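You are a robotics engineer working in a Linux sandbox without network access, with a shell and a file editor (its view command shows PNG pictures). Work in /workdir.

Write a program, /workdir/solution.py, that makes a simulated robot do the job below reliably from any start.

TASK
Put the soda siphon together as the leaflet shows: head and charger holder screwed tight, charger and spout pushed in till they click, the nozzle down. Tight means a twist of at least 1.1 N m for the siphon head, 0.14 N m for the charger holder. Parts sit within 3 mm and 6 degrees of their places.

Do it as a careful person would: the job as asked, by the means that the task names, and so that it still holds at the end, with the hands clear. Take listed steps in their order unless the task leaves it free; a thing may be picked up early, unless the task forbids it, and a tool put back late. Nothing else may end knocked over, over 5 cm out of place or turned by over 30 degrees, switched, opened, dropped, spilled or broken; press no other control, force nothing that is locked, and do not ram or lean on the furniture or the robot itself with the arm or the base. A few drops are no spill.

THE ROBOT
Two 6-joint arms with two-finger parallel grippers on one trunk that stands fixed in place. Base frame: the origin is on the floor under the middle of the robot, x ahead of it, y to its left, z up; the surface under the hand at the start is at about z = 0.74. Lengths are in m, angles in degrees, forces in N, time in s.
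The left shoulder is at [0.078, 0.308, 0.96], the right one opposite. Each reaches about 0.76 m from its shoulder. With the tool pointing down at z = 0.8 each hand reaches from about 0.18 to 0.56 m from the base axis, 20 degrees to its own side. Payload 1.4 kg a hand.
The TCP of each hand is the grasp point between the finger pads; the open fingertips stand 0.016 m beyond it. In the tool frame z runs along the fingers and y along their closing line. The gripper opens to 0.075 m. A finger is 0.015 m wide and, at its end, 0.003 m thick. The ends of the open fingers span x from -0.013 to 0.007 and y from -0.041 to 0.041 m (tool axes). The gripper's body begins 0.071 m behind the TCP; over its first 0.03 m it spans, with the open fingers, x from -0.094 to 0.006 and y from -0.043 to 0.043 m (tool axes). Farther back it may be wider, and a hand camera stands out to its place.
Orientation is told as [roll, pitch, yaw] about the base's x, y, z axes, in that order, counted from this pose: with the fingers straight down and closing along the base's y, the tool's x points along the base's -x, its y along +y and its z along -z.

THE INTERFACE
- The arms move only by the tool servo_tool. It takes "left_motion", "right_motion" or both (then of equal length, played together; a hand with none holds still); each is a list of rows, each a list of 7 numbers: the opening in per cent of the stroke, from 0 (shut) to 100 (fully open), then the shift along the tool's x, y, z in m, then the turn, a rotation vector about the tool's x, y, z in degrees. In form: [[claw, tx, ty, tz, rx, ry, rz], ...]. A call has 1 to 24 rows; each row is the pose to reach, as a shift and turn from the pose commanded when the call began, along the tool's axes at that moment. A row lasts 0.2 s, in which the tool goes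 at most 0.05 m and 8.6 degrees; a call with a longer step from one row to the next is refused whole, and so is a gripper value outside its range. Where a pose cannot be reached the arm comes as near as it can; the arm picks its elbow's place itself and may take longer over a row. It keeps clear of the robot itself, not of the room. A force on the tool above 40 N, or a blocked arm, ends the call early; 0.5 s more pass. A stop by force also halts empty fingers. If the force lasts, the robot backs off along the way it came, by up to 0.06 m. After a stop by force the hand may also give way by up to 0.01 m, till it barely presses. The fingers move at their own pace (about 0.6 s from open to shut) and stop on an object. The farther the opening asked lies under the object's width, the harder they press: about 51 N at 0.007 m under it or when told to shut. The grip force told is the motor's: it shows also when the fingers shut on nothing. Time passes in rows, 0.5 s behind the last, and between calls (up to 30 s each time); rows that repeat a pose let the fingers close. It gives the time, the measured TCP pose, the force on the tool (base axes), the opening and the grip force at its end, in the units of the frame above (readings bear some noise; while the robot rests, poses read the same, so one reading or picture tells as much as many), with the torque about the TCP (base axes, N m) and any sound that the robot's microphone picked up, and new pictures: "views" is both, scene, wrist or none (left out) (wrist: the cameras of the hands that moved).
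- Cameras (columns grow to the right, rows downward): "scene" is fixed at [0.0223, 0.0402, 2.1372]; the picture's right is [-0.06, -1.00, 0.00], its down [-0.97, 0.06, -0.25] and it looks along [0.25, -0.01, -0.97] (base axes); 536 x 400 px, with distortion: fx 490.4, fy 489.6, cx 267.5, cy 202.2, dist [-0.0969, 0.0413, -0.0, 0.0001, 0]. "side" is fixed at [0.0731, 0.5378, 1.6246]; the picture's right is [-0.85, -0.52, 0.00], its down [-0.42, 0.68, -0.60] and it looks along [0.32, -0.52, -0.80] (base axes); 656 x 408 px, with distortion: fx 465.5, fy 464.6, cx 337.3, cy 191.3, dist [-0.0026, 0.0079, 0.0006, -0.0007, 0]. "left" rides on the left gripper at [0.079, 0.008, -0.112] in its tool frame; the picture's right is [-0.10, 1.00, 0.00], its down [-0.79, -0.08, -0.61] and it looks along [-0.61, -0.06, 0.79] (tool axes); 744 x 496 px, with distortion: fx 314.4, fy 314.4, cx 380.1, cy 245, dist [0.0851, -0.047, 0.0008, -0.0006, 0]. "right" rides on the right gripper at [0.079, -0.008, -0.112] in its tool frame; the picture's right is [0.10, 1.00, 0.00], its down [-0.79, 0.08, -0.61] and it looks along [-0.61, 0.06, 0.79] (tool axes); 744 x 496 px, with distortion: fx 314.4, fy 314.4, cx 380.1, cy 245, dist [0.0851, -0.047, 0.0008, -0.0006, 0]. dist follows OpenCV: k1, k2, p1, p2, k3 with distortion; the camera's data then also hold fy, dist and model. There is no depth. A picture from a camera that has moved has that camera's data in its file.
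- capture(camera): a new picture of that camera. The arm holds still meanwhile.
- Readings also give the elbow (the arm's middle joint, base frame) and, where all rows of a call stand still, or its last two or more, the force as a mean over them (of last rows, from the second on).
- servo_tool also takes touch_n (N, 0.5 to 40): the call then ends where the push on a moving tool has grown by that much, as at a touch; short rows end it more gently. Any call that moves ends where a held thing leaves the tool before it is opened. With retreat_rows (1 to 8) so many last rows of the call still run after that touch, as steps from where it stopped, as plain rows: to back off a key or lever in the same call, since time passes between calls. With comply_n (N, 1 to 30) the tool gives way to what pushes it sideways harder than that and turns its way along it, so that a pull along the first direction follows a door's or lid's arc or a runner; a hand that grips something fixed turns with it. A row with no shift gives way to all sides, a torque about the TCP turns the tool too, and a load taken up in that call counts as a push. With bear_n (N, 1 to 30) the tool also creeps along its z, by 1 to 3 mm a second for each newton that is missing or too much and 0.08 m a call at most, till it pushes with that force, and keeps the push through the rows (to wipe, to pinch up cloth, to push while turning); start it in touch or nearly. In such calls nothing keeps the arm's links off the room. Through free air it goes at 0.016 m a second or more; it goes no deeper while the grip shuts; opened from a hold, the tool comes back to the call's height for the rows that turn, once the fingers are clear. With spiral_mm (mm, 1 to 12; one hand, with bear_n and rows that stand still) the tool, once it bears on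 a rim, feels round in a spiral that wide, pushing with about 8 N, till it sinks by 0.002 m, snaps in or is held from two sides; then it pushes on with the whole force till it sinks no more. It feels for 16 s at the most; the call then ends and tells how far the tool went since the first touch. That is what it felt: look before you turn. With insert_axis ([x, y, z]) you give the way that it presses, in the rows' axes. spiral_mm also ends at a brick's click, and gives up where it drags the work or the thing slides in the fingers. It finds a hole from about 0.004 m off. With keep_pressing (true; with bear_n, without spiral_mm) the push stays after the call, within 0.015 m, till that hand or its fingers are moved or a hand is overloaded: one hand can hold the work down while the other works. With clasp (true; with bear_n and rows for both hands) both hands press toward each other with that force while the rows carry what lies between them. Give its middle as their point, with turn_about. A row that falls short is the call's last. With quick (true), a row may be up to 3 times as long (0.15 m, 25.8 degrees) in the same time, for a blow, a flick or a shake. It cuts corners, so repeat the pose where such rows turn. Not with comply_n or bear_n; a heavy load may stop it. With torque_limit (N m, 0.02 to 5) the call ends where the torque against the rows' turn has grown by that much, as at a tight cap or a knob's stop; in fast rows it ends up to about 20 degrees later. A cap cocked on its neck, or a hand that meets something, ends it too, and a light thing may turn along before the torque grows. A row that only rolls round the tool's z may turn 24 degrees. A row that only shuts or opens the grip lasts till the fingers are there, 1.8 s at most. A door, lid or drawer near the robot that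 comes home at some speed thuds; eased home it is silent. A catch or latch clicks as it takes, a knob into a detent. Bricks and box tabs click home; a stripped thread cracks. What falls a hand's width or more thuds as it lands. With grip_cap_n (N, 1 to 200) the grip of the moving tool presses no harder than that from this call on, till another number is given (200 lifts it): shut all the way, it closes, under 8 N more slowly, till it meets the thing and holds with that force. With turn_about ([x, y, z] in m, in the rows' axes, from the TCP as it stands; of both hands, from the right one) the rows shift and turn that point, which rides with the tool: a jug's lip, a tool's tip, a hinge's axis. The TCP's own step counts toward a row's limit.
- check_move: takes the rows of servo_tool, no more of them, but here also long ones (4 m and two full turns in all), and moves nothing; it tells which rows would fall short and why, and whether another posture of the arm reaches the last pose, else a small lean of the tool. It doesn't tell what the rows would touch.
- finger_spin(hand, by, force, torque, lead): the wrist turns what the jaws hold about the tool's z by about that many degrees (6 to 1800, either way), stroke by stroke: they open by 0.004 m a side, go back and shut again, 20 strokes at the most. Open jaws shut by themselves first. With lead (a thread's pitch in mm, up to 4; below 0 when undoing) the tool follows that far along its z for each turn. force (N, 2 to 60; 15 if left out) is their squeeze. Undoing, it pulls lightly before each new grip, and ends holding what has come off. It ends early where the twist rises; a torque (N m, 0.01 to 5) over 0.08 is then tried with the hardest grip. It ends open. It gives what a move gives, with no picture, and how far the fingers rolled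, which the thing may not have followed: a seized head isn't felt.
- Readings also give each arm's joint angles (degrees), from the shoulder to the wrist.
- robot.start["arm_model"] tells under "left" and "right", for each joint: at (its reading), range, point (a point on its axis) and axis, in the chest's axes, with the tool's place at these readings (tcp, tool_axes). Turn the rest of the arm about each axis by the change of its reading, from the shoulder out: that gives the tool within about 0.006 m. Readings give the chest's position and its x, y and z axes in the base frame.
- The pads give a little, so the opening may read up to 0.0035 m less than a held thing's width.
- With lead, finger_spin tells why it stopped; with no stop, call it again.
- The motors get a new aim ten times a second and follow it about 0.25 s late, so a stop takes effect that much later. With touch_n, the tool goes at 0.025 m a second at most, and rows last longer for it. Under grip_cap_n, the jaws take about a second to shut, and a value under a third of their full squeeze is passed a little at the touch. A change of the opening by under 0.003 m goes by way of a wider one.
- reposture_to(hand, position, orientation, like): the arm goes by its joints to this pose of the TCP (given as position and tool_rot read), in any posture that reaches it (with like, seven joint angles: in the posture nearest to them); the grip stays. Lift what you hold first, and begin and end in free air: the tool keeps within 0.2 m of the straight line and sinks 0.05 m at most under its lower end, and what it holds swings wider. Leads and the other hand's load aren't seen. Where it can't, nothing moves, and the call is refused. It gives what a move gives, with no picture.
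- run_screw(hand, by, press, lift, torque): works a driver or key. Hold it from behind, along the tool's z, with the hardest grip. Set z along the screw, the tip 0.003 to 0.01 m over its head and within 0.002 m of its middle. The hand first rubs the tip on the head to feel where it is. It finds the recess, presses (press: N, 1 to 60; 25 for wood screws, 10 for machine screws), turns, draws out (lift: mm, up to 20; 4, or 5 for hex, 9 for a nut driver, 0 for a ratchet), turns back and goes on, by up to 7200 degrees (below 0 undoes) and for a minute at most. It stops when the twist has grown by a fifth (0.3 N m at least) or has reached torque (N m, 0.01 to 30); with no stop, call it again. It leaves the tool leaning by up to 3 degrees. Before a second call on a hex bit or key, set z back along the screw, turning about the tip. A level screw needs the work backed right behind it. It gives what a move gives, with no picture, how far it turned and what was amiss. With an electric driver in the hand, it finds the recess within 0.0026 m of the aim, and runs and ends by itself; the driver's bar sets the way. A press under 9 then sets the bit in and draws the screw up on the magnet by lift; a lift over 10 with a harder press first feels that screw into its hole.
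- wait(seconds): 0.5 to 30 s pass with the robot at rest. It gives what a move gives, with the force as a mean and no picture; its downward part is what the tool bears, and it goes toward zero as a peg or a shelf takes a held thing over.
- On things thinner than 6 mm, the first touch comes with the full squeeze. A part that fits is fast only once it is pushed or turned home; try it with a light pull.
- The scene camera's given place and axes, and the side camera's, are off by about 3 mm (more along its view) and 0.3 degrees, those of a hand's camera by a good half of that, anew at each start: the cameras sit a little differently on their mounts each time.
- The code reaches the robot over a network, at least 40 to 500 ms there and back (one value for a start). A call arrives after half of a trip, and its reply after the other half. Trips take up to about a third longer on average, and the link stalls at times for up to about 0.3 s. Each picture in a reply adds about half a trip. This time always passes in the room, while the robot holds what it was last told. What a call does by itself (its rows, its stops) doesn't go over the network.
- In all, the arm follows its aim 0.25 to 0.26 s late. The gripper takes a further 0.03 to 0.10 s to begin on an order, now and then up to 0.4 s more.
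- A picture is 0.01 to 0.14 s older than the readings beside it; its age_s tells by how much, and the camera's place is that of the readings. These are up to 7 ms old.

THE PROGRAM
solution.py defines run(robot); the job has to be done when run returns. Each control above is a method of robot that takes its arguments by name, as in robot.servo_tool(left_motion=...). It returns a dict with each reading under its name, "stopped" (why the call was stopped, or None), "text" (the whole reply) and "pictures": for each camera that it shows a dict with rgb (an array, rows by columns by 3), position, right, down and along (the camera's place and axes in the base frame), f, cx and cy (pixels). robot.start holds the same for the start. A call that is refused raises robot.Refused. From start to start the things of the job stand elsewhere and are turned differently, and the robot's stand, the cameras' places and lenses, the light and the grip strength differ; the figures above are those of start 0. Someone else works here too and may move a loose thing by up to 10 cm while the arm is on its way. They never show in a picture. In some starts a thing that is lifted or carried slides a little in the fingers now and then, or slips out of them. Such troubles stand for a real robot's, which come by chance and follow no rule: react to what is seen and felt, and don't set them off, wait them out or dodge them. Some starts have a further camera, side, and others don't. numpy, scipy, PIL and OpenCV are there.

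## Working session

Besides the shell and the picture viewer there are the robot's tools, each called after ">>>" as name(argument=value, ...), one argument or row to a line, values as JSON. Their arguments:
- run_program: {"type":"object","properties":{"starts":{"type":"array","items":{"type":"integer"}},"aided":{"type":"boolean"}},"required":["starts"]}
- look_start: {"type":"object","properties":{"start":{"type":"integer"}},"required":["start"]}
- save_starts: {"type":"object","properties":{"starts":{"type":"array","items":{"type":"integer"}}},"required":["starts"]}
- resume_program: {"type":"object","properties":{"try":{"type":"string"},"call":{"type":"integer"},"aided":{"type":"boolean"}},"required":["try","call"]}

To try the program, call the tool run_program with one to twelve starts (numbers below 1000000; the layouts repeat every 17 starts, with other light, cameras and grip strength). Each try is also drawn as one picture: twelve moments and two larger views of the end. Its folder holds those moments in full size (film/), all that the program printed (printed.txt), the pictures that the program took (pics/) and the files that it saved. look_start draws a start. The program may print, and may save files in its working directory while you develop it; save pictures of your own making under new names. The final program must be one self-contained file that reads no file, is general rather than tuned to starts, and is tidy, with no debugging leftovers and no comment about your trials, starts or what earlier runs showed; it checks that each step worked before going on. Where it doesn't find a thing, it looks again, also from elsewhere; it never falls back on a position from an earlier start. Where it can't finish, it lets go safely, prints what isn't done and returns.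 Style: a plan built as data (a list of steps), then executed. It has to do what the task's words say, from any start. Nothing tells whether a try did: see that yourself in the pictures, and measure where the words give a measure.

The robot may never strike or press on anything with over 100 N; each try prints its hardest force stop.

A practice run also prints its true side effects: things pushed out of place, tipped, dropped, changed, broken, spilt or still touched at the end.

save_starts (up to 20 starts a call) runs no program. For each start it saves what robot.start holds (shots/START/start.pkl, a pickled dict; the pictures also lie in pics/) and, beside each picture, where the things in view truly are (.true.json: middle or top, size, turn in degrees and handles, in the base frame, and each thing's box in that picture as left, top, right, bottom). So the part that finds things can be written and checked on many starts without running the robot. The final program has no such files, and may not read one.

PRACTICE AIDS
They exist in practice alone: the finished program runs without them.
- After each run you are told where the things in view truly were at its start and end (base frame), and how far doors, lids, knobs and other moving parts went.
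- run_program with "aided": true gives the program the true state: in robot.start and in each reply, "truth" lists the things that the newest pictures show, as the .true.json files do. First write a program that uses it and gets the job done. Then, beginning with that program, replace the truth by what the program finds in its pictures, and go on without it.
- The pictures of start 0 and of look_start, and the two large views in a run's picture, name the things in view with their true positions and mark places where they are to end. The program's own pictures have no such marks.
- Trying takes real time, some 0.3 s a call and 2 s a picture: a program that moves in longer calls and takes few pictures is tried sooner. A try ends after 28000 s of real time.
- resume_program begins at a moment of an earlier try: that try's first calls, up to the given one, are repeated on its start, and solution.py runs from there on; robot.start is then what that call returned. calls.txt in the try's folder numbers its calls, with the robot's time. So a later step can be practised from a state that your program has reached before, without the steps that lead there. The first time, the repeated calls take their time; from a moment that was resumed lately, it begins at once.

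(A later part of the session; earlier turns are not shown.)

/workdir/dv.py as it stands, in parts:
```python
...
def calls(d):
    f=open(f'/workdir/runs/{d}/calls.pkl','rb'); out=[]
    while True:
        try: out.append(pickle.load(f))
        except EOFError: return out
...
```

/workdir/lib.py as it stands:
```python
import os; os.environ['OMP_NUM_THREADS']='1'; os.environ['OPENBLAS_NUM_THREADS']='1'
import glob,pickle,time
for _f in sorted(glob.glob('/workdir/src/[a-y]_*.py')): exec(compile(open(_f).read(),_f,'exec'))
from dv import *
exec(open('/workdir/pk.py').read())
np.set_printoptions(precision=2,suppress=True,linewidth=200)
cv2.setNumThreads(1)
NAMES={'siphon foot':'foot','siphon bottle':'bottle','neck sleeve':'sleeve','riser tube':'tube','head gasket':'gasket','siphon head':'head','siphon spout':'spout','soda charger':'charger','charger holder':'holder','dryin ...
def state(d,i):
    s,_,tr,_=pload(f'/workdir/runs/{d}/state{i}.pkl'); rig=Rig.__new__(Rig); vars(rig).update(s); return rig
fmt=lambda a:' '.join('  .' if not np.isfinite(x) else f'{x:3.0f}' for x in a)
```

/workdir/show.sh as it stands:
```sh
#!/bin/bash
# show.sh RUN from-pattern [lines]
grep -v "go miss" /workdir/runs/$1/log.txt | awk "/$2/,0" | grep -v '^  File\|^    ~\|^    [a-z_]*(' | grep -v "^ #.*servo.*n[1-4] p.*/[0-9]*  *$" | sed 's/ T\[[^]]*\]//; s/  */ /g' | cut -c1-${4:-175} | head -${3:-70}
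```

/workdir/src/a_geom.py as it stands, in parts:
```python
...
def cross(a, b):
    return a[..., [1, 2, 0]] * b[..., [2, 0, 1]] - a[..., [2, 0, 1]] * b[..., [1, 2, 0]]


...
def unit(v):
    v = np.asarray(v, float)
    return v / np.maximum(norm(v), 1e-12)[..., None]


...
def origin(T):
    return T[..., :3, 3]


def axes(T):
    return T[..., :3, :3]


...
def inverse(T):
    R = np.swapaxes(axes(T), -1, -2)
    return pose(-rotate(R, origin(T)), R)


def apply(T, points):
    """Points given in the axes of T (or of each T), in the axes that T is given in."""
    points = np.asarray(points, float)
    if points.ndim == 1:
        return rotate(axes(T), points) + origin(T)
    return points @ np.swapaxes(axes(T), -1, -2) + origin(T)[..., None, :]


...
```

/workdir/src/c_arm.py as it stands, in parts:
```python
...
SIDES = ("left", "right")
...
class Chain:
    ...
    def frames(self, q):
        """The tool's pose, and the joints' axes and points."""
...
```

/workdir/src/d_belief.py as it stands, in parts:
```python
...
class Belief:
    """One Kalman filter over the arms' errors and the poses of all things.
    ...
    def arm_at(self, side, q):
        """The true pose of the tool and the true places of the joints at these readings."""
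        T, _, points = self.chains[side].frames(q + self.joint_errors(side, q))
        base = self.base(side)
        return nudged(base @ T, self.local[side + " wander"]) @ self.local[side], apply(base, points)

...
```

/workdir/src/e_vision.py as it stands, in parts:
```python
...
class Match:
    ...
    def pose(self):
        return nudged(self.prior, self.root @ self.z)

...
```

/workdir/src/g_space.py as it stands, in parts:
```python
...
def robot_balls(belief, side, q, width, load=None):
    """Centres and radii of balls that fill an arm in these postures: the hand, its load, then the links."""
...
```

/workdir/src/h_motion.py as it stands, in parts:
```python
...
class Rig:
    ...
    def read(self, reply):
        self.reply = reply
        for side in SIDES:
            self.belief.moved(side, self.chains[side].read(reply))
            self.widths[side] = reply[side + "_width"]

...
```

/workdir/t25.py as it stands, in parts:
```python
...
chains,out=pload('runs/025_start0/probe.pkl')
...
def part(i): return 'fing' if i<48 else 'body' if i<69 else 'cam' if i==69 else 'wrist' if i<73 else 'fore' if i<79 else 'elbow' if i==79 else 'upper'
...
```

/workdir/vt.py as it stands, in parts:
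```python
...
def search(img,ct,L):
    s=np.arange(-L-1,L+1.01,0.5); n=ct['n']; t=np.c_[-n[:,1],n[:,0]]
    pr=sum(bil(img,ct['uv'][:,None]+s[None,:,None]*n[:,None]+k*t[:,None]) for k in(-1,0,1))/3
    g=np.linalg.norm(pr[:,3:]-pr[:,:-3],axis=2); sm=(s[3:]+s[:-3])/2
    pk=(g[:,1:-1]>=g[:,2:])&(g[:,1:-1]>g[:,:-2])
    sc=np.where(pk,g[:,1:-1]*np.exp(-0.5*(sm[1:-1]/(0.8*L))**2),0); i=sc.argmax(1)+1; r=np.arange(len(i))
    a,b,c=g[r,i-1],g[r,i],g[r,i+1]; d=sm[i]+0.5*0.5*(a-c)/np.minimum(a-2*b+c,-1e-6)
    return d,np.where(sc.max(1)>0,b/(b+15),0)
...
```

```bash
cd /workdir && ./show.sh 027_start5 "step 3" 26; echo; ./show.sh 027_start0 "step 3" 14; echo;  grep "PUSH\|WIND\|^== \|^!!" runs/027_start2/log.txt | cut -c1-130 | tail -22; ./show.sh 027_start2 "#246" 22
```

```text
== step 3 fit ['sleeve'] after call 89 real 160s cpu 28
 TAKE sleeve right cost 0.9 grip (0, 0, 53) tilt 10 up -0.2
 #90 162s servo l n20 p[ 244.9 350.5 1005.4] F[ 3. -0.3 2.7] w47.5/0 
 #91 168s servo r n24 p[ 328.9 -166.5 849.6] F[ 1.9 0.1 -3.1] w55.8/0 
 #92 170s servo r n8 p[ 355.3 -162.4 854.9] F[ 1.7 -0.2 -2.5] w55.8/0 
 #93 LOOK r sleeve=True righ+0.57/1 foot+0.72/1 bloc+0.70/4 tube+0.64/3 slee+0.42/1 char+0.59/1 head+0.55/2
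 #94 172s servo r n6 p[ 352.7 -156.1 815.8] F[ 0.8 -0.7 1.9] w55.8/0 
 #95 LOOK r sleeve=False righ+0.58/1 foot+0.75/0 bloc+0.70/1 tube+0.76/2 slee!0.22/0 char+0.54/0 head+0.52/1
 #96 175s servo r n6 p[ 353.3 -159.6 853.7] F[-0.8 1. -3.1] w55.8/0 
!! TROUBLE after call 96: the sleeve is not where it was < fit take grasp
 foot on None [303.4 -28.4 740. ] tilt 0.0 yaw -165 true [0.316, -0.029, 0.751] z[0.74, 0.762] tilt 0 yaw 178.0
 bottle on foot [-0.1 0.5 5.4] tilt 0.1 yaw 30 true [0.316, -0.03, 0.827] z[0.745, 0.91] tilt 0 yaw 107.0
 #97 178s servo r n8 p[ 354.2 -160.4 945. ] F[-0.6 1.2 -2.2] w55.8/0 
 #98 183s servo r n24 p[ 302.7 -134.1 956.7] F[-1.1 -0.1 -2.5] w55.8/0 
 #99 186s servo r n10 p[ 326.6 -114.5 957.4] F[ 0.8 1.3 -1.6] w55.8/0 
 #101 188s servo r n6 p[ 354. -161. 1016.] F[4.2 1.3 2.6] w55.8/0 
 TAKE sleeve right cost 0.9 grip (0, 0, 53) tilt 10 up -0.2
 #103 195s servo r n24 p[ 337.4 -176. 886.3] F[ 0.7 -0.7 2. ] w55.8/0 
 #104 197s servo r n9 p[ 351.4 -162.4 855. ] F[ 0. -1.1 2.2] w55.8/0 
 #105 LOOK r sleeve=True righ+0.59/1 gask?0.00/0 foot+0.72/1 bloc+0.67/1 tube+0.70/1 slee+0.51/1 char+0.58/0 head+0.54/1
 #106 200s servo r n6 p[ 349.6 -155.9 816.9] F[ 0.9 -1. 2.1] w55.8/0 
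 #107 LOOK r sleeve=False righ+0.61/1 foot+0.77/0 bloc+0.64/0 tube+0.79/1 slee!0.21/0 char+0.49/0 head+0.53/0
 #108 202s servo r n6 p[ 349.7 -160.7 855. ] F[-0.6 0.8 -3.3] w55.8/0 
!! TROUBLE after call 108: the sleeve is not where it was < fit take grasp
 foot on None [303.6 -28.3 740. ] tilt 0.0 yaw -165 true [0.316, -0.029, 0.751] z[0.74, 0.762] tilt 0 yaw 178.0
 bottle on foot [0.1 0.4 5.5] tilt 0.2 yaw 29 true [0.316, -0.03, 0.827] z[0.745, 0.91] tilt 0 yaw 107.0

== step 3 fit ['sleeve'] after call 81 real 154s cpu 26
 TAKE sleeve right cost 1.7 grip (0, 0, 53) tilt 20 up -0.3
 #82 151s servo l n23 p[ 250. 350.3 1003.8] F[3.2 0.2 2.3] w47.6/0 
 #83 156s servo r n22 p[477.8 17.9 859.2] F[-7.9 -6.2 -0.8] w54.6/0 
 #84 LOOK r sleeve=True righ+0.56/1 gask+0.67/1 tube+0.73/1 slee+0.60/0
 #85 159s servo r n6 p[490.3 24.6 815. ] F[-8.9 -6.1 0.2] w54.6/0 
 #86 LOOK r sleeve=False righ+0.51/1 gask+0.55/1 tube+0.79/2 slee!0.04/0
 #87 163s servo r n6 p[479.7 16. 844.2] F[8.4 6.6 0. ] w54.6/0 
!! TROUBLE after call 87: the sleeve is not where it was < fit take grasp
 foot on None [ 330.3 -119.5 740. ] tilt 0.1 yaw 105 true [0.32, -0.12, 0.751] z[0.74, 0.762] tilt 0 yaw -148.0
 bottle on foot [0.2 0.4 5.5] tilt 0.2 yaw -90 true [0.319, -0.12, 0.827] z[0.745, 0.91] tilt 0 yaw 37.0
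 #88 166s servo r n12 p[479.2 14.5 958.7] F[-6.6 -4.2 -3.2] w54.6/0 
 #89 171s servo r n20 p[ 251.2 -350.3 1003.8] F[3.6 0.2 2.6] w54.6/0 
 #90 174s servo l n12 p[377.2 101.7 989.9] F[-5.1 1.9 -2.7] w47.6/0 

   PUSH sleeve calls 1 miss [-0.2 -0.8  0. ] to seat [-0.1  0.8 41. ]
   PUSH sleeve calls 1 miss [ 0.  -0.6  1.5] to seat [-0.2  0.6  5.5]
== step 4 fit ['tube'] after call 112 real 226s cpu 31
   PUSH tube calls 3 miss [-1.6  0.1 -0.7] to seat [  1.5  -0.5 140.3]
   PUSH tube calls 2 miss [0.6 1.3 2.4] to seat [-0.9 -1.  11.4]
== step 5 fit ['gasket'] after call 143 real 305s cpu 42
   PUSH gasket calls 1 miss [-0.4 -0.5  1.7] to seat [-0.3  0.6  8.7]
   PUSH gasket calls 1 miss [ 0.6 -0.2  0.6] to seat [-0.4 -0.4  1.1]
== step 6 fit ['head'] after call 175 real 360s cpu 45
   PUSH head calls 5 miss [ 4.1 -0.  11.4] to seat [-4.  -1.1 24.4]
!! TROUBLE after call 209: the head does not go in < fit insert enter push
   PUSH head calls 1 miss [-0.3  1.  -0.9] to seat [ 0.6 -0.8 12.1]
   PUSH head calls 1 miss [-1.  -1.6  0.9] to seat [0.5 1.8 0.9]
   PUSH head calls 1 miss [-1.1 -1.4  1. ] to seat [ 0.6  1.6 -0. ]
== step 7 screw ['head'] after call 236 real 537s cpu 57
!! TROUBLE after call 259: the fingers did not close on the head < screw <genexpr> stroke grasp
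!! TROUBLE after call 270: the fingers did not close on the head < screw <genexpr> stroke grasp
!! TROUBLE after call 281: the fingers did not close on the head < screw <genexpr> stroke grasp
!! TROUBLE after call 292: the fingers did not close on the head < screw <genexpr> stroke grasp
!! TROUBLE after call 303: the fingers did not close on the head < screw <genexpr> stroke grasp
!! TROUBLE after call 316: the fingers did not close on the head < screw <genexpr> stroke grasp
== FAILED
 #247 LOOK l =None left+0.60/1 bott+0.42/0 foot+0.61/1 bloc+0.66/1 hold+0.87/1 char+0.78/0 spou+0.53/0
 #248 513s servo r n24 p[ 336.8 -82.7 1018.5] F[-4.4 -3.8 -2.8] w56.0/0 
 #249 516s servo r n10 p[ 275.2 44.6 1017.6] F[-3.8 -5.5 -3.8] w56.0/0 
 #250 LOOK r head=True righ+0.38/1 bott+0.34/1 foot+0.65/1 head+0.44/1
 #251 520s servo r n8 p[263.6 42.6 984.1] F[-3.2 -6.1 -3.2] w56.0/0 right hand out of reach, approached as far as the arm can: row 6 (row 6: the arm would meet the other arm; 
 #252 LOOK r head=True righ+0.42/1 bott+0.37/1 foot+0.65/1 head+0.41/1
 #253 522s servo r n9 p[263.3 42.4 984.1] F[-3.7 -5.9 -3.3] w56.0/0 right hand out of reach, approached as far as the arm can: row 1 (row 1: the arm would meet the other arm; 
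 #254 523s servo r n11 p[263.3 42.5 984.1] F[-3.8 -6.9 -2.5] w56.0/0 right hand out of reach, approached as far as the arm can: row 1 (row 1: the arm would meet the other arm;
 #255 524s servo r n11 p[263.3 42.6 984.2] F[-3.1 -5.9 -3. ] w56.0/0 right hand out of reach, approached as far as the arm can: row 1 (row 1: the arm would meet the other arm;
 #256 525s servo r n10 p[263.3 42.7 984.2] F[-2.2 -6.3 -2.9] w56.0/0 right hand out of reach, approached as far as the arm can: row 1 (row 1: the arm would meet the other arm;
 trim False in 3 miss [ 2.7 -1.2 17.8] 6.6deg
 #259 531s servo r n6 p[ 264.7 42.2 1021.4] F[2.6 5.9 3.7] w55.9/0 
!! TROUBLE after call 259: the fingers did not close on the head < screw <genexpr> stroke grasp
 foot on None [259.7 43.7 740.2] tilt 0.0 yaw -121 true [0.27, 0.043, 0.751] z[0.74, 0.762] tilt 0 yaw 144.0
 bottle on foot [-0.3 -0. 5.2] tilt 0.1 yaw 163 true [0.271, 0.043, 0.828] z[0.745, 0.911] tilt 0 yaw 82.0
 sleeve on bottle [ -0.1 0.2 115.3] tilt 0.1 yaw -166 true [0.271, 0.043, 0.888] z[0.86, 0.916] tilt 0 yaw -121.0
 tube on sleeve [ 0.1 0.4 -93.8] tilt 0.2 yaw 119 true [0.27, 0.043, 0.852] z[0.766, 0.937] tilt 0 yaw -140.0
 gasket on tube [ -0.5 -0.2 155.3] tilt 0.5 yaw -151 true [0.271, 0.043, 0.925] z[0.921, 0.928] tilt 0 yaw 59.0
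 head on bottle [ 0.1 0.3 162.4] tilt 0.2 yaw -76 true [0.287, 0.025, 0.941] z[0.907, 0.976] tilt 0 yaw -83.0
 #261 LOOK r head=True righ+0.42/1 bott+0.29/1 foot+0.68/1 head+0.46/1
 #262 536s servo r n8 p[264.5 41.6 981.7] F[-3.5 -6.7 -3.5] w55.9/0 
 #263 LOOK r head=True righ+0.40/1 bott+0.33/1 foot+0.63/1 head+0.44/1
```

```bash
cd /workdir && cat > t36.py <<'E'
from t25 import *
import sys
def near(ql,qr,wl=.058,wr=.056):
    cr,rr=robot_balls(raw,'right',qr,wr); cl,rl=robot_balls(raw,'left',ql,wl); G=cdist(cl,cr)-rl[:,None]-rr; out={}
    for i,j in zip(*np.unravel_index(np.argsort(G.ravel())[:400],G.shape)): out.setdefault((part(i),part(j)),(int(i),int(j),round(G[i,j]*1000)))
    return list(out.items())[:4]
for run in sys.argv[1:]:
    rig=state(run,1); ch=rig.chains
    raw=Belief(ch)
    for s in SIDES: raw.local[s + ' base'] = pose(ch[s].points[0]); raw.local[s + ' sag'] = np.zeros(6); raw.local[s] = np.eye(4)
    for n,name,kw,o,_ in calls(run):
        if 'other arm' in o['text']:
            ql,qr=ch['left'].read(o),ch['right'].read(o); print(n,np.degrees(ql).round(),np.degrees(qr).round(),near(ql,qr),re.search(r'short by.*?degrees',o['text'])[0])
E
python3 t36.py 027_start2 024_start10 | awk 'NR%3==1' | cut -c1-260
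```

```text
251 [ 22.  53. 113.  46.  18.  61.] [  61.   22.   77.   76.   80. -112.] [(('cam', 'fing'), (69, 25, 30)), (('elbow', 'wrist'), (79, 71, 42)), (('fore', 'fing'), (77, 43, 63)), (('fore', 'wrist'), (78, 71, 66))] short by 0.006 m and 2.0 degrees
255 [ 22.  53. 113.  46.  17.  61.] [  61.   22.   77.   76.   80. -112.] [(('cam', 'fing'), (69, 25, 30)), (('elbow', 'wrist'), (79, 71, 42)), (('fore', 'fing'), (77, 43, 63)), (('fore', 'wrist'), (78, 71, 66))] short by 0.006 m and 2.0 degrees
265 [ 22.  52. 113.  45.  17.  61.] [  59.   22.   77.   75.   76. -107.] [(('cam', 'fing'), (69, 25, 28)), (('elbow', 'wrist'), (79, 71, 47)), (('fore', 'fing'), (77, 43, 64)), (('fore', 'wrist'), (78, 71, 68))] short by 0.006 m and 2.0 degrees
273 [ 22.  52. 113.  45.  17.  61.] [ 59.  22.  75.  75.  76. -99.] [(('cam', 'fing'), (69, 25, 27)), (('elbow', 'wrist'), (79, 71, 46)), (('elbow', 'fing'), (79, 44, 60)), (('fore', 'fing'), (77, 43, 64))] short by 0.003 m and 1.0 degrees
277 [ 22.  52. 113.  45.  18.  61.] [ 59.  22.  75.  75.  76. -99.] [(('cam', 'fing'), (69, 25, 28)), (('elbow', 'wrist'), (79, 71, 46)), (('elbow', 'fing'), (79, 44, 59)), (('fore', 'fing'), (77, 43, 64))] short by 0.008 m and 2.0 degrees
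286 [ 22.  52. 113.  45.  18.  61.] [  59.   22.   77.   74.   77. -108.] [(('cam', 'fing'), (69, 25, 25)), (('elbow', 'wrist'), (79, 71, 47)), (('fore', 'fing'), (77, 43, 62)), (('fore', 'wrist'), (78, 71, 68))] short by 0.006 m and 2.0 degrees
289 [ 22.  52. 113.  45.  18.  61.] [  59.   22.   77.   74.   77. -108.] [(('cam', 'fing'), (69, 25, 25)), (('elbow', 'wrist'), (79, 71, 47)), (('fore', 'fing'), (77, 43, 62)), (('fore', 'wrist'), (78, 71, 68))] short by 0.005 m and 2.0 degrees
298 [ 22.  52. 113.  45.  18.  61.] [  60.   23.   74.   76.   78. -100.] [(('cam', 'fing'), (69, 25, 28)), (('elbow', 'wrist'), (79, 71, 42)), (('elbow', 'fing'), (79, 44, 62)), (('fore', 'fing'), (77, 43, 63))] short by 0.009 m and 2.0 degrees
304 [ 22.  52. 113.  45.  18.  61.] [60. 20. 70. 76. 95. 25.] [(('elbow', 'fing'), (79, 20, 48)), (('fore', 'fing'), (78, 20, 57)), (('elbow', 'body'), (79, 64, 64)), (('elbow', 'wrist'), (79, 71, 70))] short by 0.005 m and 7.0 degrees
311 [ 22.  52. 113.  45.  18.  61.] [ 59.  26.  68.  76. 100.  69.] [(('cam', 'fing'), (69, 0, 33)), (('elbow', 'wrist'), (79, 71, 38)), (('fore', 'fing'), (77, 19, 57)), (('elbow', 'fing'), (79, 23, 62))] short by 0.016 m and 2.0 degrees
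267 [ 27.  56. 103.  48.  14.  61.] [ 54.  17.  74.  76.  83. -52.] [(('elbow', 'fing'), (79, 44, 58)), (('fore', 'fing'), (78, 44, 63)), (('elbow', 'body'), (79, 62, 71)), (('cam', 'fing'), (69, 24, 75))] short by 0.004 m and 5.0 degrees
270 [ 27.  56. 103.  48.  14.  61.] [ 54.  17.  74.  76.  83. -53.] [(('elbow', 'fing'), (79, 44, 58)), (('fore', 'fing'), (78, 44, 63)), (('elbow', 'body'), (79, 62, 70)), (('cam', 'fing'), (69, 24, 75))] short by 0.007 m and 6.0 degrees
273 [ 27.  56. 103.  48.  14.  61.] [ 54.  17.  74.  76.  83. -53.] [(('elbow', 'fing'), (79, 44, 58)), (('fore', 'fing'), (78, 44, 63)), (('elbow', 'body'), (79, 62, 70)), (('cam', 'fing'), (69, 24, 75))] short by 0.007 m and 6.0 degrees
276 [ 27.  56. 103.  48.  14.  61.] [ 54.  17.  74.  76.  83. -53.] [(('elbow', 'fing'), (79, 44, 57)), (('fore', 'fing'), (78, 44, 63)), (('elbow', 'body'), (79, 62, 70)), (('cam', 'fing'), (69, 24, 74))] short by 0.007 m and 6.0 degrees
279 [ 27.  56. 103.  48.  14.  61.] [ 54.  17.  74.  76.  83. -53.] [(('elbow', 'fing'), (79, 44, 57)), (('fore', 'fing'), (78, 44, 63)), (('elbow', 'body'), (79, 62, 70)), (('cam', 'fing'), (69, 24, 74))] short by 0.008 m and 6.0 degrees
282 [ 27.  56. 103.  48.  14.  61.] [ 54.  17.  74.  76.  83. -53.] [(('elbow', 'fing'), (79, 44, 57)), (('fore', 'fing'), (78, 44, 62)), (('elbow', 'body'), (79, 62, 69)), (('cam', 'fing'), (69, 24, 73))] short by 0.011 m and 6.0 degrees
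```

```bash
cd /workdir && python3 -c "
import cv2,numpy as np,glob
f=sorted(glob.glob('runs/027_start2/film/*')); print(f[-4:])
a=cv2.imread('runs/027_start2/v252.jpg');b=cv2.imread('runs/027_start5/v095.jpg')
g=lambda i:(255*(cv2.resize(i,None,fx=.52,fy=.52,interpolation=cv2.INTER_AREA)/255)**.7).astype(np.uint8)
c=cv2.imread('runs/027_start0/v086.jpg'); d=cv2.resize(cv2.imread(f[-3]),g(a).shape[1::-1])
cv2.imwrite('v/b.png',np.vstack([np.hstack([g(a),d]),np.hstack([b[200:716,360:1134],c[200:716,360:1134]])]))"
```

```text
['runs/027_start2/film/08_329s.png', 'runs/027_start2/film/09_408s.png', 'runs/027_start2/film/10_514s.png', 'runs/027_start2/film/11_619s.png']
```

View /workdir/v/b.png

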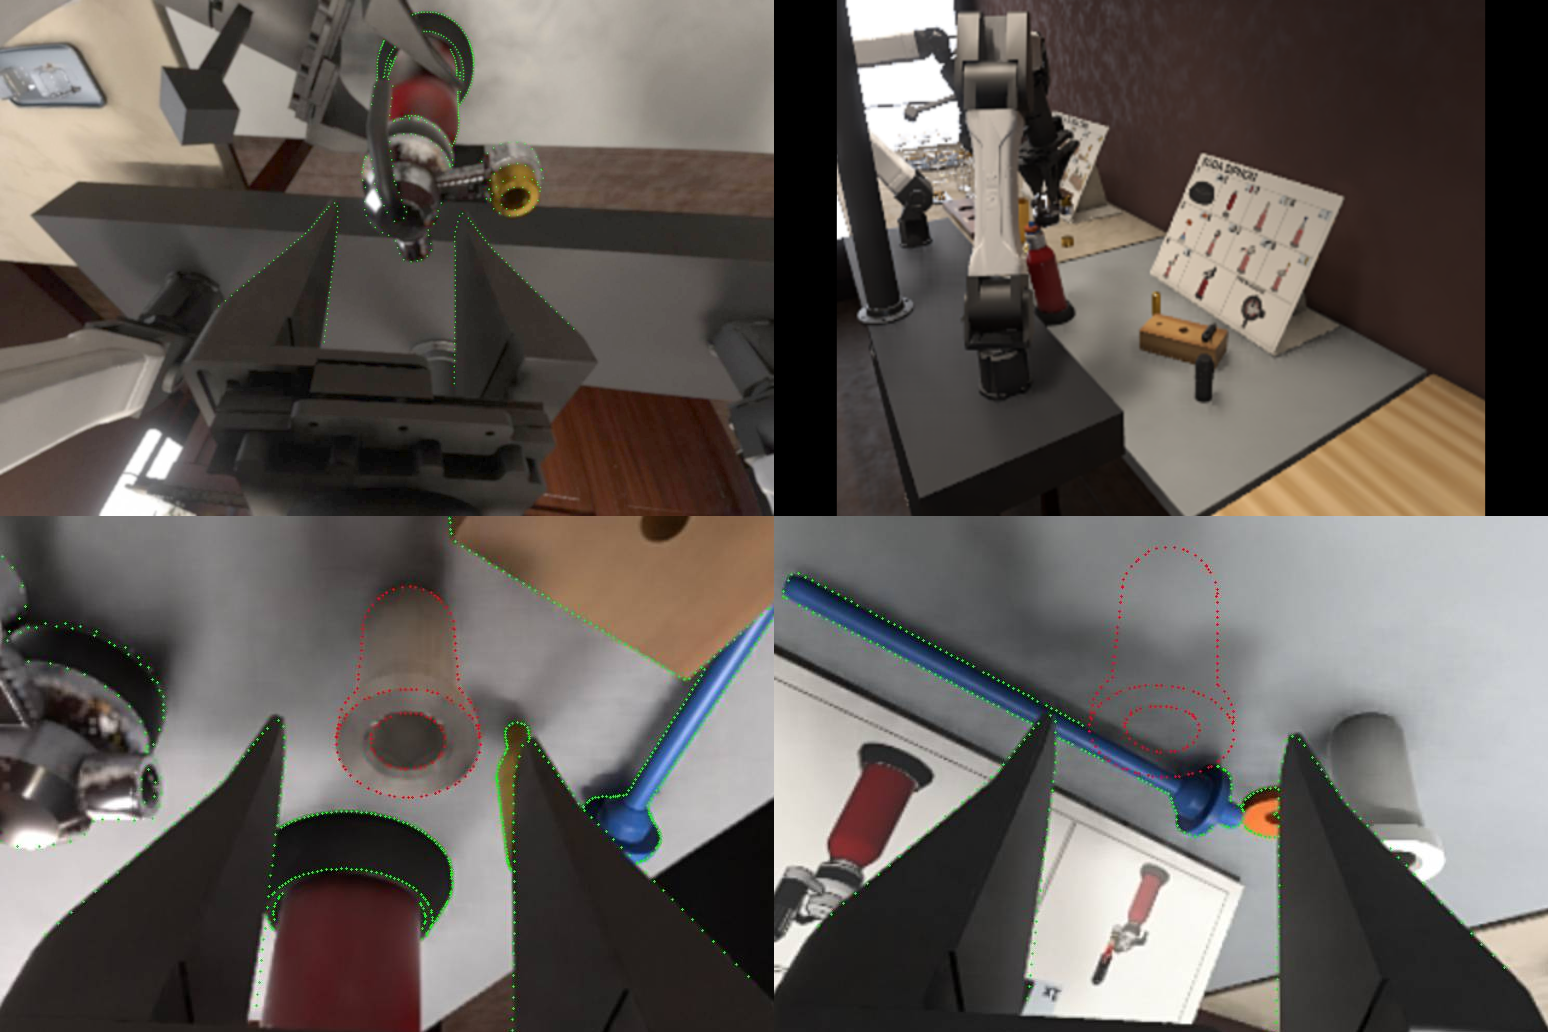

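```bash
cd /workdir && cat > t37.py <<'E'
from t25 import *
def frame(b,q):
    T,along,P=b.chains['left'].frames(q); x=unit(P[3]-P[2]-(P[3]-P[2])@along[2]*along[2]); y=along[2]; return pose(P[2],np.c_[x,y,np.cross(x,y)]),P
def show(b,ql,qr,tag,lim=.022):
    cr,rr=robot_balls(b,'right',qr,.056 if tag[0]=='r' else .075); cl,rl=robot_balls(b,'left',ql,.075); G=cdist(cl,cr)-rl[:,None]-rr
    if G.min()<lim: return
    F,P=frame(b,ql); i,j=np.unravel_index(G[73:].argmin(),G[73:].shape); 
    print(tag,f'{G.min()*1000:.0f}',part(np.unravel_index(G.argmin(),G.shape)[0]),part(i+73),part(j),j,'ball',(apply(inverse(F),cr[j])*1000).round(),'wrist',(apply(inverse(F),cr[70])*1000).round(),'tcp',(apply(inverse(F),origin(b.arm_at('right',qr)[0]))*1000).round(),'sh',(apply(inverse(F),P[1])*1000).round())
for kind,why,ql,qr,T,d in D:
    if 'other arm' in why: show(raw,ql,qr,kind)
for run,ns in (('027_start2',(251,273,304,311)),('024_start10',(267,))):
    ch=state(run,1).chains; b=Belief(ch)
    for s in SIDES: b.local[s + ' base'] = pose(ch[s].points[0]); b.local[s + ' sag'] = np.zeros(6); b.local[s] = np.eye(4)
    for n,name,kw,o,_ in calls(run):
        if n in ns: show(b,ch['left'].read(o),ch['right'].read(o),f'r{n}')
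print((chains['left'].points*1000).round(),chains['left'].axes.round(2),np.degrees(chains['left'].zero))
E
python3 t37.py; ./show.sh 027_start2 "step 6" 44 200 | tail -32
```

```text
arm 23 elbow elbow fing 20 ball [ 11. -93.  20.] wrist [  15. -201.   72.] tcp [  70. -130.  -75.] sh [ -86.    0. -250.]
arm 32 cam elbow fing 44 ball [  56. -104.   32.] wrist [  36. -222.   42.] tcp [ 122. -119.  -65.] sh [ -86.    0. -250.]
arm 54 elbow elbow fing 4 ball [   8. -115.   -3.] wrist [ 114. -193.  111.] tcp [  31. -138.  -29.] sh [ -86.    0. -250.]
arm 26 fore fore fing 12 ball [ 74. -73. -21.] wrist [ 106. -198.   71.] tcp [ 72. -96. -63.] sh [ -86.    0. -250.]
arm 44 elbow elbow fing 44 ball [ 22. -98.  57.] wrist [ -10. -211.   83.] tcp [  69. -130.  -46.] sh [ -86.    0. -250.]
arm 23 wrist fore fing 44 ball [364. -11.  14.] wrist [ 424. -113.   32.] tcp [421.  11. -87.] sh [-105.    0. -242.]
arm 48 elbow elbow fing 44 ball [  37. -107.   41.] wrist [  -2. -209.   90.] tcp [   3. -138.  -67.] sh [-127.    0. -231.]
arm 24 upper upper fing 0 ball [-37. -69. -36.] wrist [  50. -221.   35.] tcp [ -32. -103.  -59.] sh [-127.    0. -231.]
arm 23 fore fore fing 1 ball [ 80. -68.  -7.] wrist [  26. -225.   87.] tcp [  87. -107.  -21.] sh [-127.    0. -231.]
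arm 32 fore fore fing 20 ball [ 55. -66. -60.] wrist [  47. -174.  -10.] tcp [ 111. -107. -154.] sh [-127.    0. -231.]
arm 45 elbow elbow fing 44 ball [  54. -101.   26.] wrist [  20. -213.   53.] tcp [  54. -122.  -89.] sh [-127.    0. -231.]
arm 29 elbow elbow fing 44 ball [ 29. -96.  11.] wrist [ -26. -202.   11.] tcp [ 128. -141.  -32.] sh [-127.    0. -231.]
arm 26 elbow elbow fing 20 ball [ 26. -93.  12.] wrist [  16. -204.   58.] tcp [  94. -130.  -76.] sh [-127.    0. -231.]
arm 45 fore fore fing 44 ball [ 77. -92.  45.] wrist [  49. -207.   61.] tcp [ 186. -117.    9.] sh [-127.    0. -231.]
arm 22 upper upper fing 20 ball [ -3. -67. -97.] wrist [  56. -160.  -51.] tcp [ -41. -129. -190.] sh [-127.    0. -231.]
arm 36 elbow elbow fing 0 ball [ 50. -81.   4.] wrist [  23. -229.  119.] tcp [ 68. -82.  41.] sh [-127.    0. -231.]
arm 56 fore fore fing 24 ball [165. -90.  48.] wrist [  16. -195.   95.] tcp [ 152. -120.   22.] sh [-127.    0. -231.]
r251 30 cam elbow wrist 71 ball [ -14. -133.   60.] wrist [ -12. -182.   53.] tcp [ 144. -151.  -12.] sh [  43.    0. -260.]
r273 27 cam elbow wrist 71 ball [ -11. -130.   74.] wrist [  -8. -179.   64.] tcp [ 145. -150.   -8.] sh [  44.    0. -260.]
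r304 48 elbow elbow fing 20 ball [  33. -109.   39.] wrist [ -42. -187.   80.] tcp [ 108. -183.   -5.] sh [  44.    0. -260.]
r311 33 cam elbow wrist 71 ball [ -20. -114.   82.] wrist [ -15. -163.   72.] tcp [ 131. -147.  -17.] sh [  45.    0. -260.]
r267 58 elbow elbow fing 44 ball [ 47. -99.  70.] wrist [ -18. -179.  123.] tcp [ 131. -170.   39.] sh [  -4.    0. -264.]
[[  60.  300.  919.]
 [  78.  308.  960.]
 [ 108.  322. 1222.]
 [ 337.  424. 1194.]
 [ 372.  440. 1120.]
 [ 336.  424. 1085.]] [[ 0.    0.   -1.  ]
 [-0.41  0.91  0.  ]
 [-0.41  0.91  0.  ]
 [-0.41  0.91  0.  ]
 [ 0.91  0.41 -0.02]
 [ 0.02  0.    1.  ]] [-24.14   7.21 102.82  70.93  90.29 -23.61]
 head in hand [17.5 1.5 55.9] ax [-18.3 -2.1 -54.3] to seat [-394.5 364.3 -145.9] 4.0deg sd [36. 39. 1.4] ERR [5.5 2.2 1.3] tilt 4/4
 #187 386s servo r n7 p[ 543.4 -420.9 1020.9] F[ 0.3 -0.4 -4.8] w34.9/60 
 #188 392s servo r n23 p[260. 47.3 998. ] F[3.8 6.7 1.5] w34.9/60 
 #189 LOOK r head=True righ+0.57/1 bott?0.14/5 bloc+0.81/1 slee?0.01/0 char+0.65/1 head+0.42/0
 head in hand [18.8 1.4 55.2] ax [-20. -2. -53.6] to seat [ 1. -1.8 32.6] 2.3deg sd [2.8 2.8 1. ] ERR [-12.4 4.9 3.6] tilt 2/2
 #190 399s servo l n23 p[ 200.8 137.1 1015.3] F[0.9 3.2 2.4] w74.7/0 
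 #191 LOOK l =None left+0.49/1 bott?0.11/3 gask?0.04/0 foot+0.59/2 bloc+0.72/3 slee?0.02/0 hold+0.93/1 head+0.46/3 spou+0.50/1
 head in hand [18.2 1.4 55.8] ax [-19.6 -1.9 -53.8] to seat [-0.2 -3.1 31.9] 2.0deg sd [1.1 0.9 0.8] ERR [-11.3 5.6 3.1] tilt 2/2
 #192 403s servo r n8 p[258. 43.9 991.8] F[4.3 7.1 1.8] w34.9/60 
 #193 LOOK r head=True righ+0.61/1 bott?0.02/0 bloc+0.82/1 char+0.64/1 head+0.42/1
 head in hand [18.3 1.4 55.7] ax [-19.7 -1.9 -53.8] to seat [ 0.1 -0.1 26.1] 0.8deg sd [1.1 0.9 0.8] ERR [-13. 5.3 3.5] tilt 1/1
 #194 LOOK l =None left+0.50/1 bott?0.07/1 foot+0.60/0 bloc+0.71/0 slee?0.03/0 hold+0.94/0 head+0.41/1 spou+0.53/0
 head in hand [18.1 1.3 55.8] ax [-19.5 -1.9 -53.8] to seat [ 0.1 -0.4 26.1] 0.6deg sd [0.9 0.8 0.7] ERR [-12.9 5.4 3.5] tilt 1/1
 #195 408s servo l n14 p[ 181.2 150.7 1069.6] F[-0.7 1. -3.7] w74.7/0 
 #196 LOOK l =None left+0.63/1 bott!0.10/1 foot+0.64/1 bloc+0.72/2 slee?0.02/0 hold+0.86/1 head+0.41/1 spou+0.48/1
 head in hand [18.1 1.3 55.8] ax [-19.5 -1.8 -53.9] to seat [ 0. 0.1 26. ] 0.3deg sd [0.9 0.7 0.7] ERR [-12.2 4.8 3.5] tilt 0/1
 #198 LOOK r head=True righ+0.60/1 bott?0.01/0 bloc+0.82/1 char+0.66/0 head+0.42/1
 head in hand [18.1 1.4 55.8] ax [-19.5 -1.8 -53.8] to seat [ 1.3 -0.3 26.2] 0.2deg sd [0.9 0.8 0.7] ERR [-13.1 5.6 4.6] tilt 0/1
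 #199 LOOK l =None left+0.64/1 bott!0.08/0 foot+0.62/1 bloc+0.74/1 slee?0.01/0 hold+0.87/1 head+0.42/1 spou+0.50/0
 head in hand [18.1 1.3 55.8] ax [-19.5 -1.8 -53.8] to seat [ 1.1 -0.1 26.2] 0.2deg sd [0.9 0.7 0.6] ERR [-13. 5.4 4.6] tilt 0/1
 trim True in 4 miss [ 0.1 -0.2 -0.1] 0.1deg
 #204 420s servo r n6 p[259.6 45.6 990.8] F[3.1 5.5 6.7] w34.9/60 
 #205 426s servo r n24 p[259.3 42.5 990.7] F[4.8 4.4 5.2] w34.9/60 
 #207 433s servo r n24 p[258.4 39. 990.6] F[3.3 5. 4.6] w34.9/60 
 PUSH head calls 5 miss [ 4.1 -0. 11.4] to seat [-4. -1.1 24.4]
 #209 437s servo r n7 p[257.5 40.8 992.2] F[-2.9 -7.2 -5.5] w34.9/60 
!! TROUBLE after call 209: the head does not go in < fit insert enter push
 foot on None [258.9 44. 740. ] tilt 0.0 yaw -120 true [0.27, 0.044, 0.751] z[0.74, 0.762] tilt 0 yaw 144.0
 bottle on foot [-0. 0.1 5.2] tilt 0.2 yaw 164 true [0.259, 0.046, 0.83] z[0.744, 0.917] tilt 8 yaw 81.0
 sleeve on bottle [ -0.1 0.2 115.4] tilt 0.2 yaw -166 true [0.249, 0.048, 0.89] z[0.859, 0.921] tilt 8 yaw -121.0
 tube on sleeve [ 0.1 0.2 -93.8] tilt 0.2 yaw 120 true [0.255, 0.047, 0.854] z[0.767, 0.942] tilt 10 yaw -138.0
 gasket on tube [ -0.5 -0.2 155.5] tilt 0.4 yaw -150 true [0.243, 0.05, 0.926] z[0.92, 0.933] tilt 10 yaw 63.0
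```

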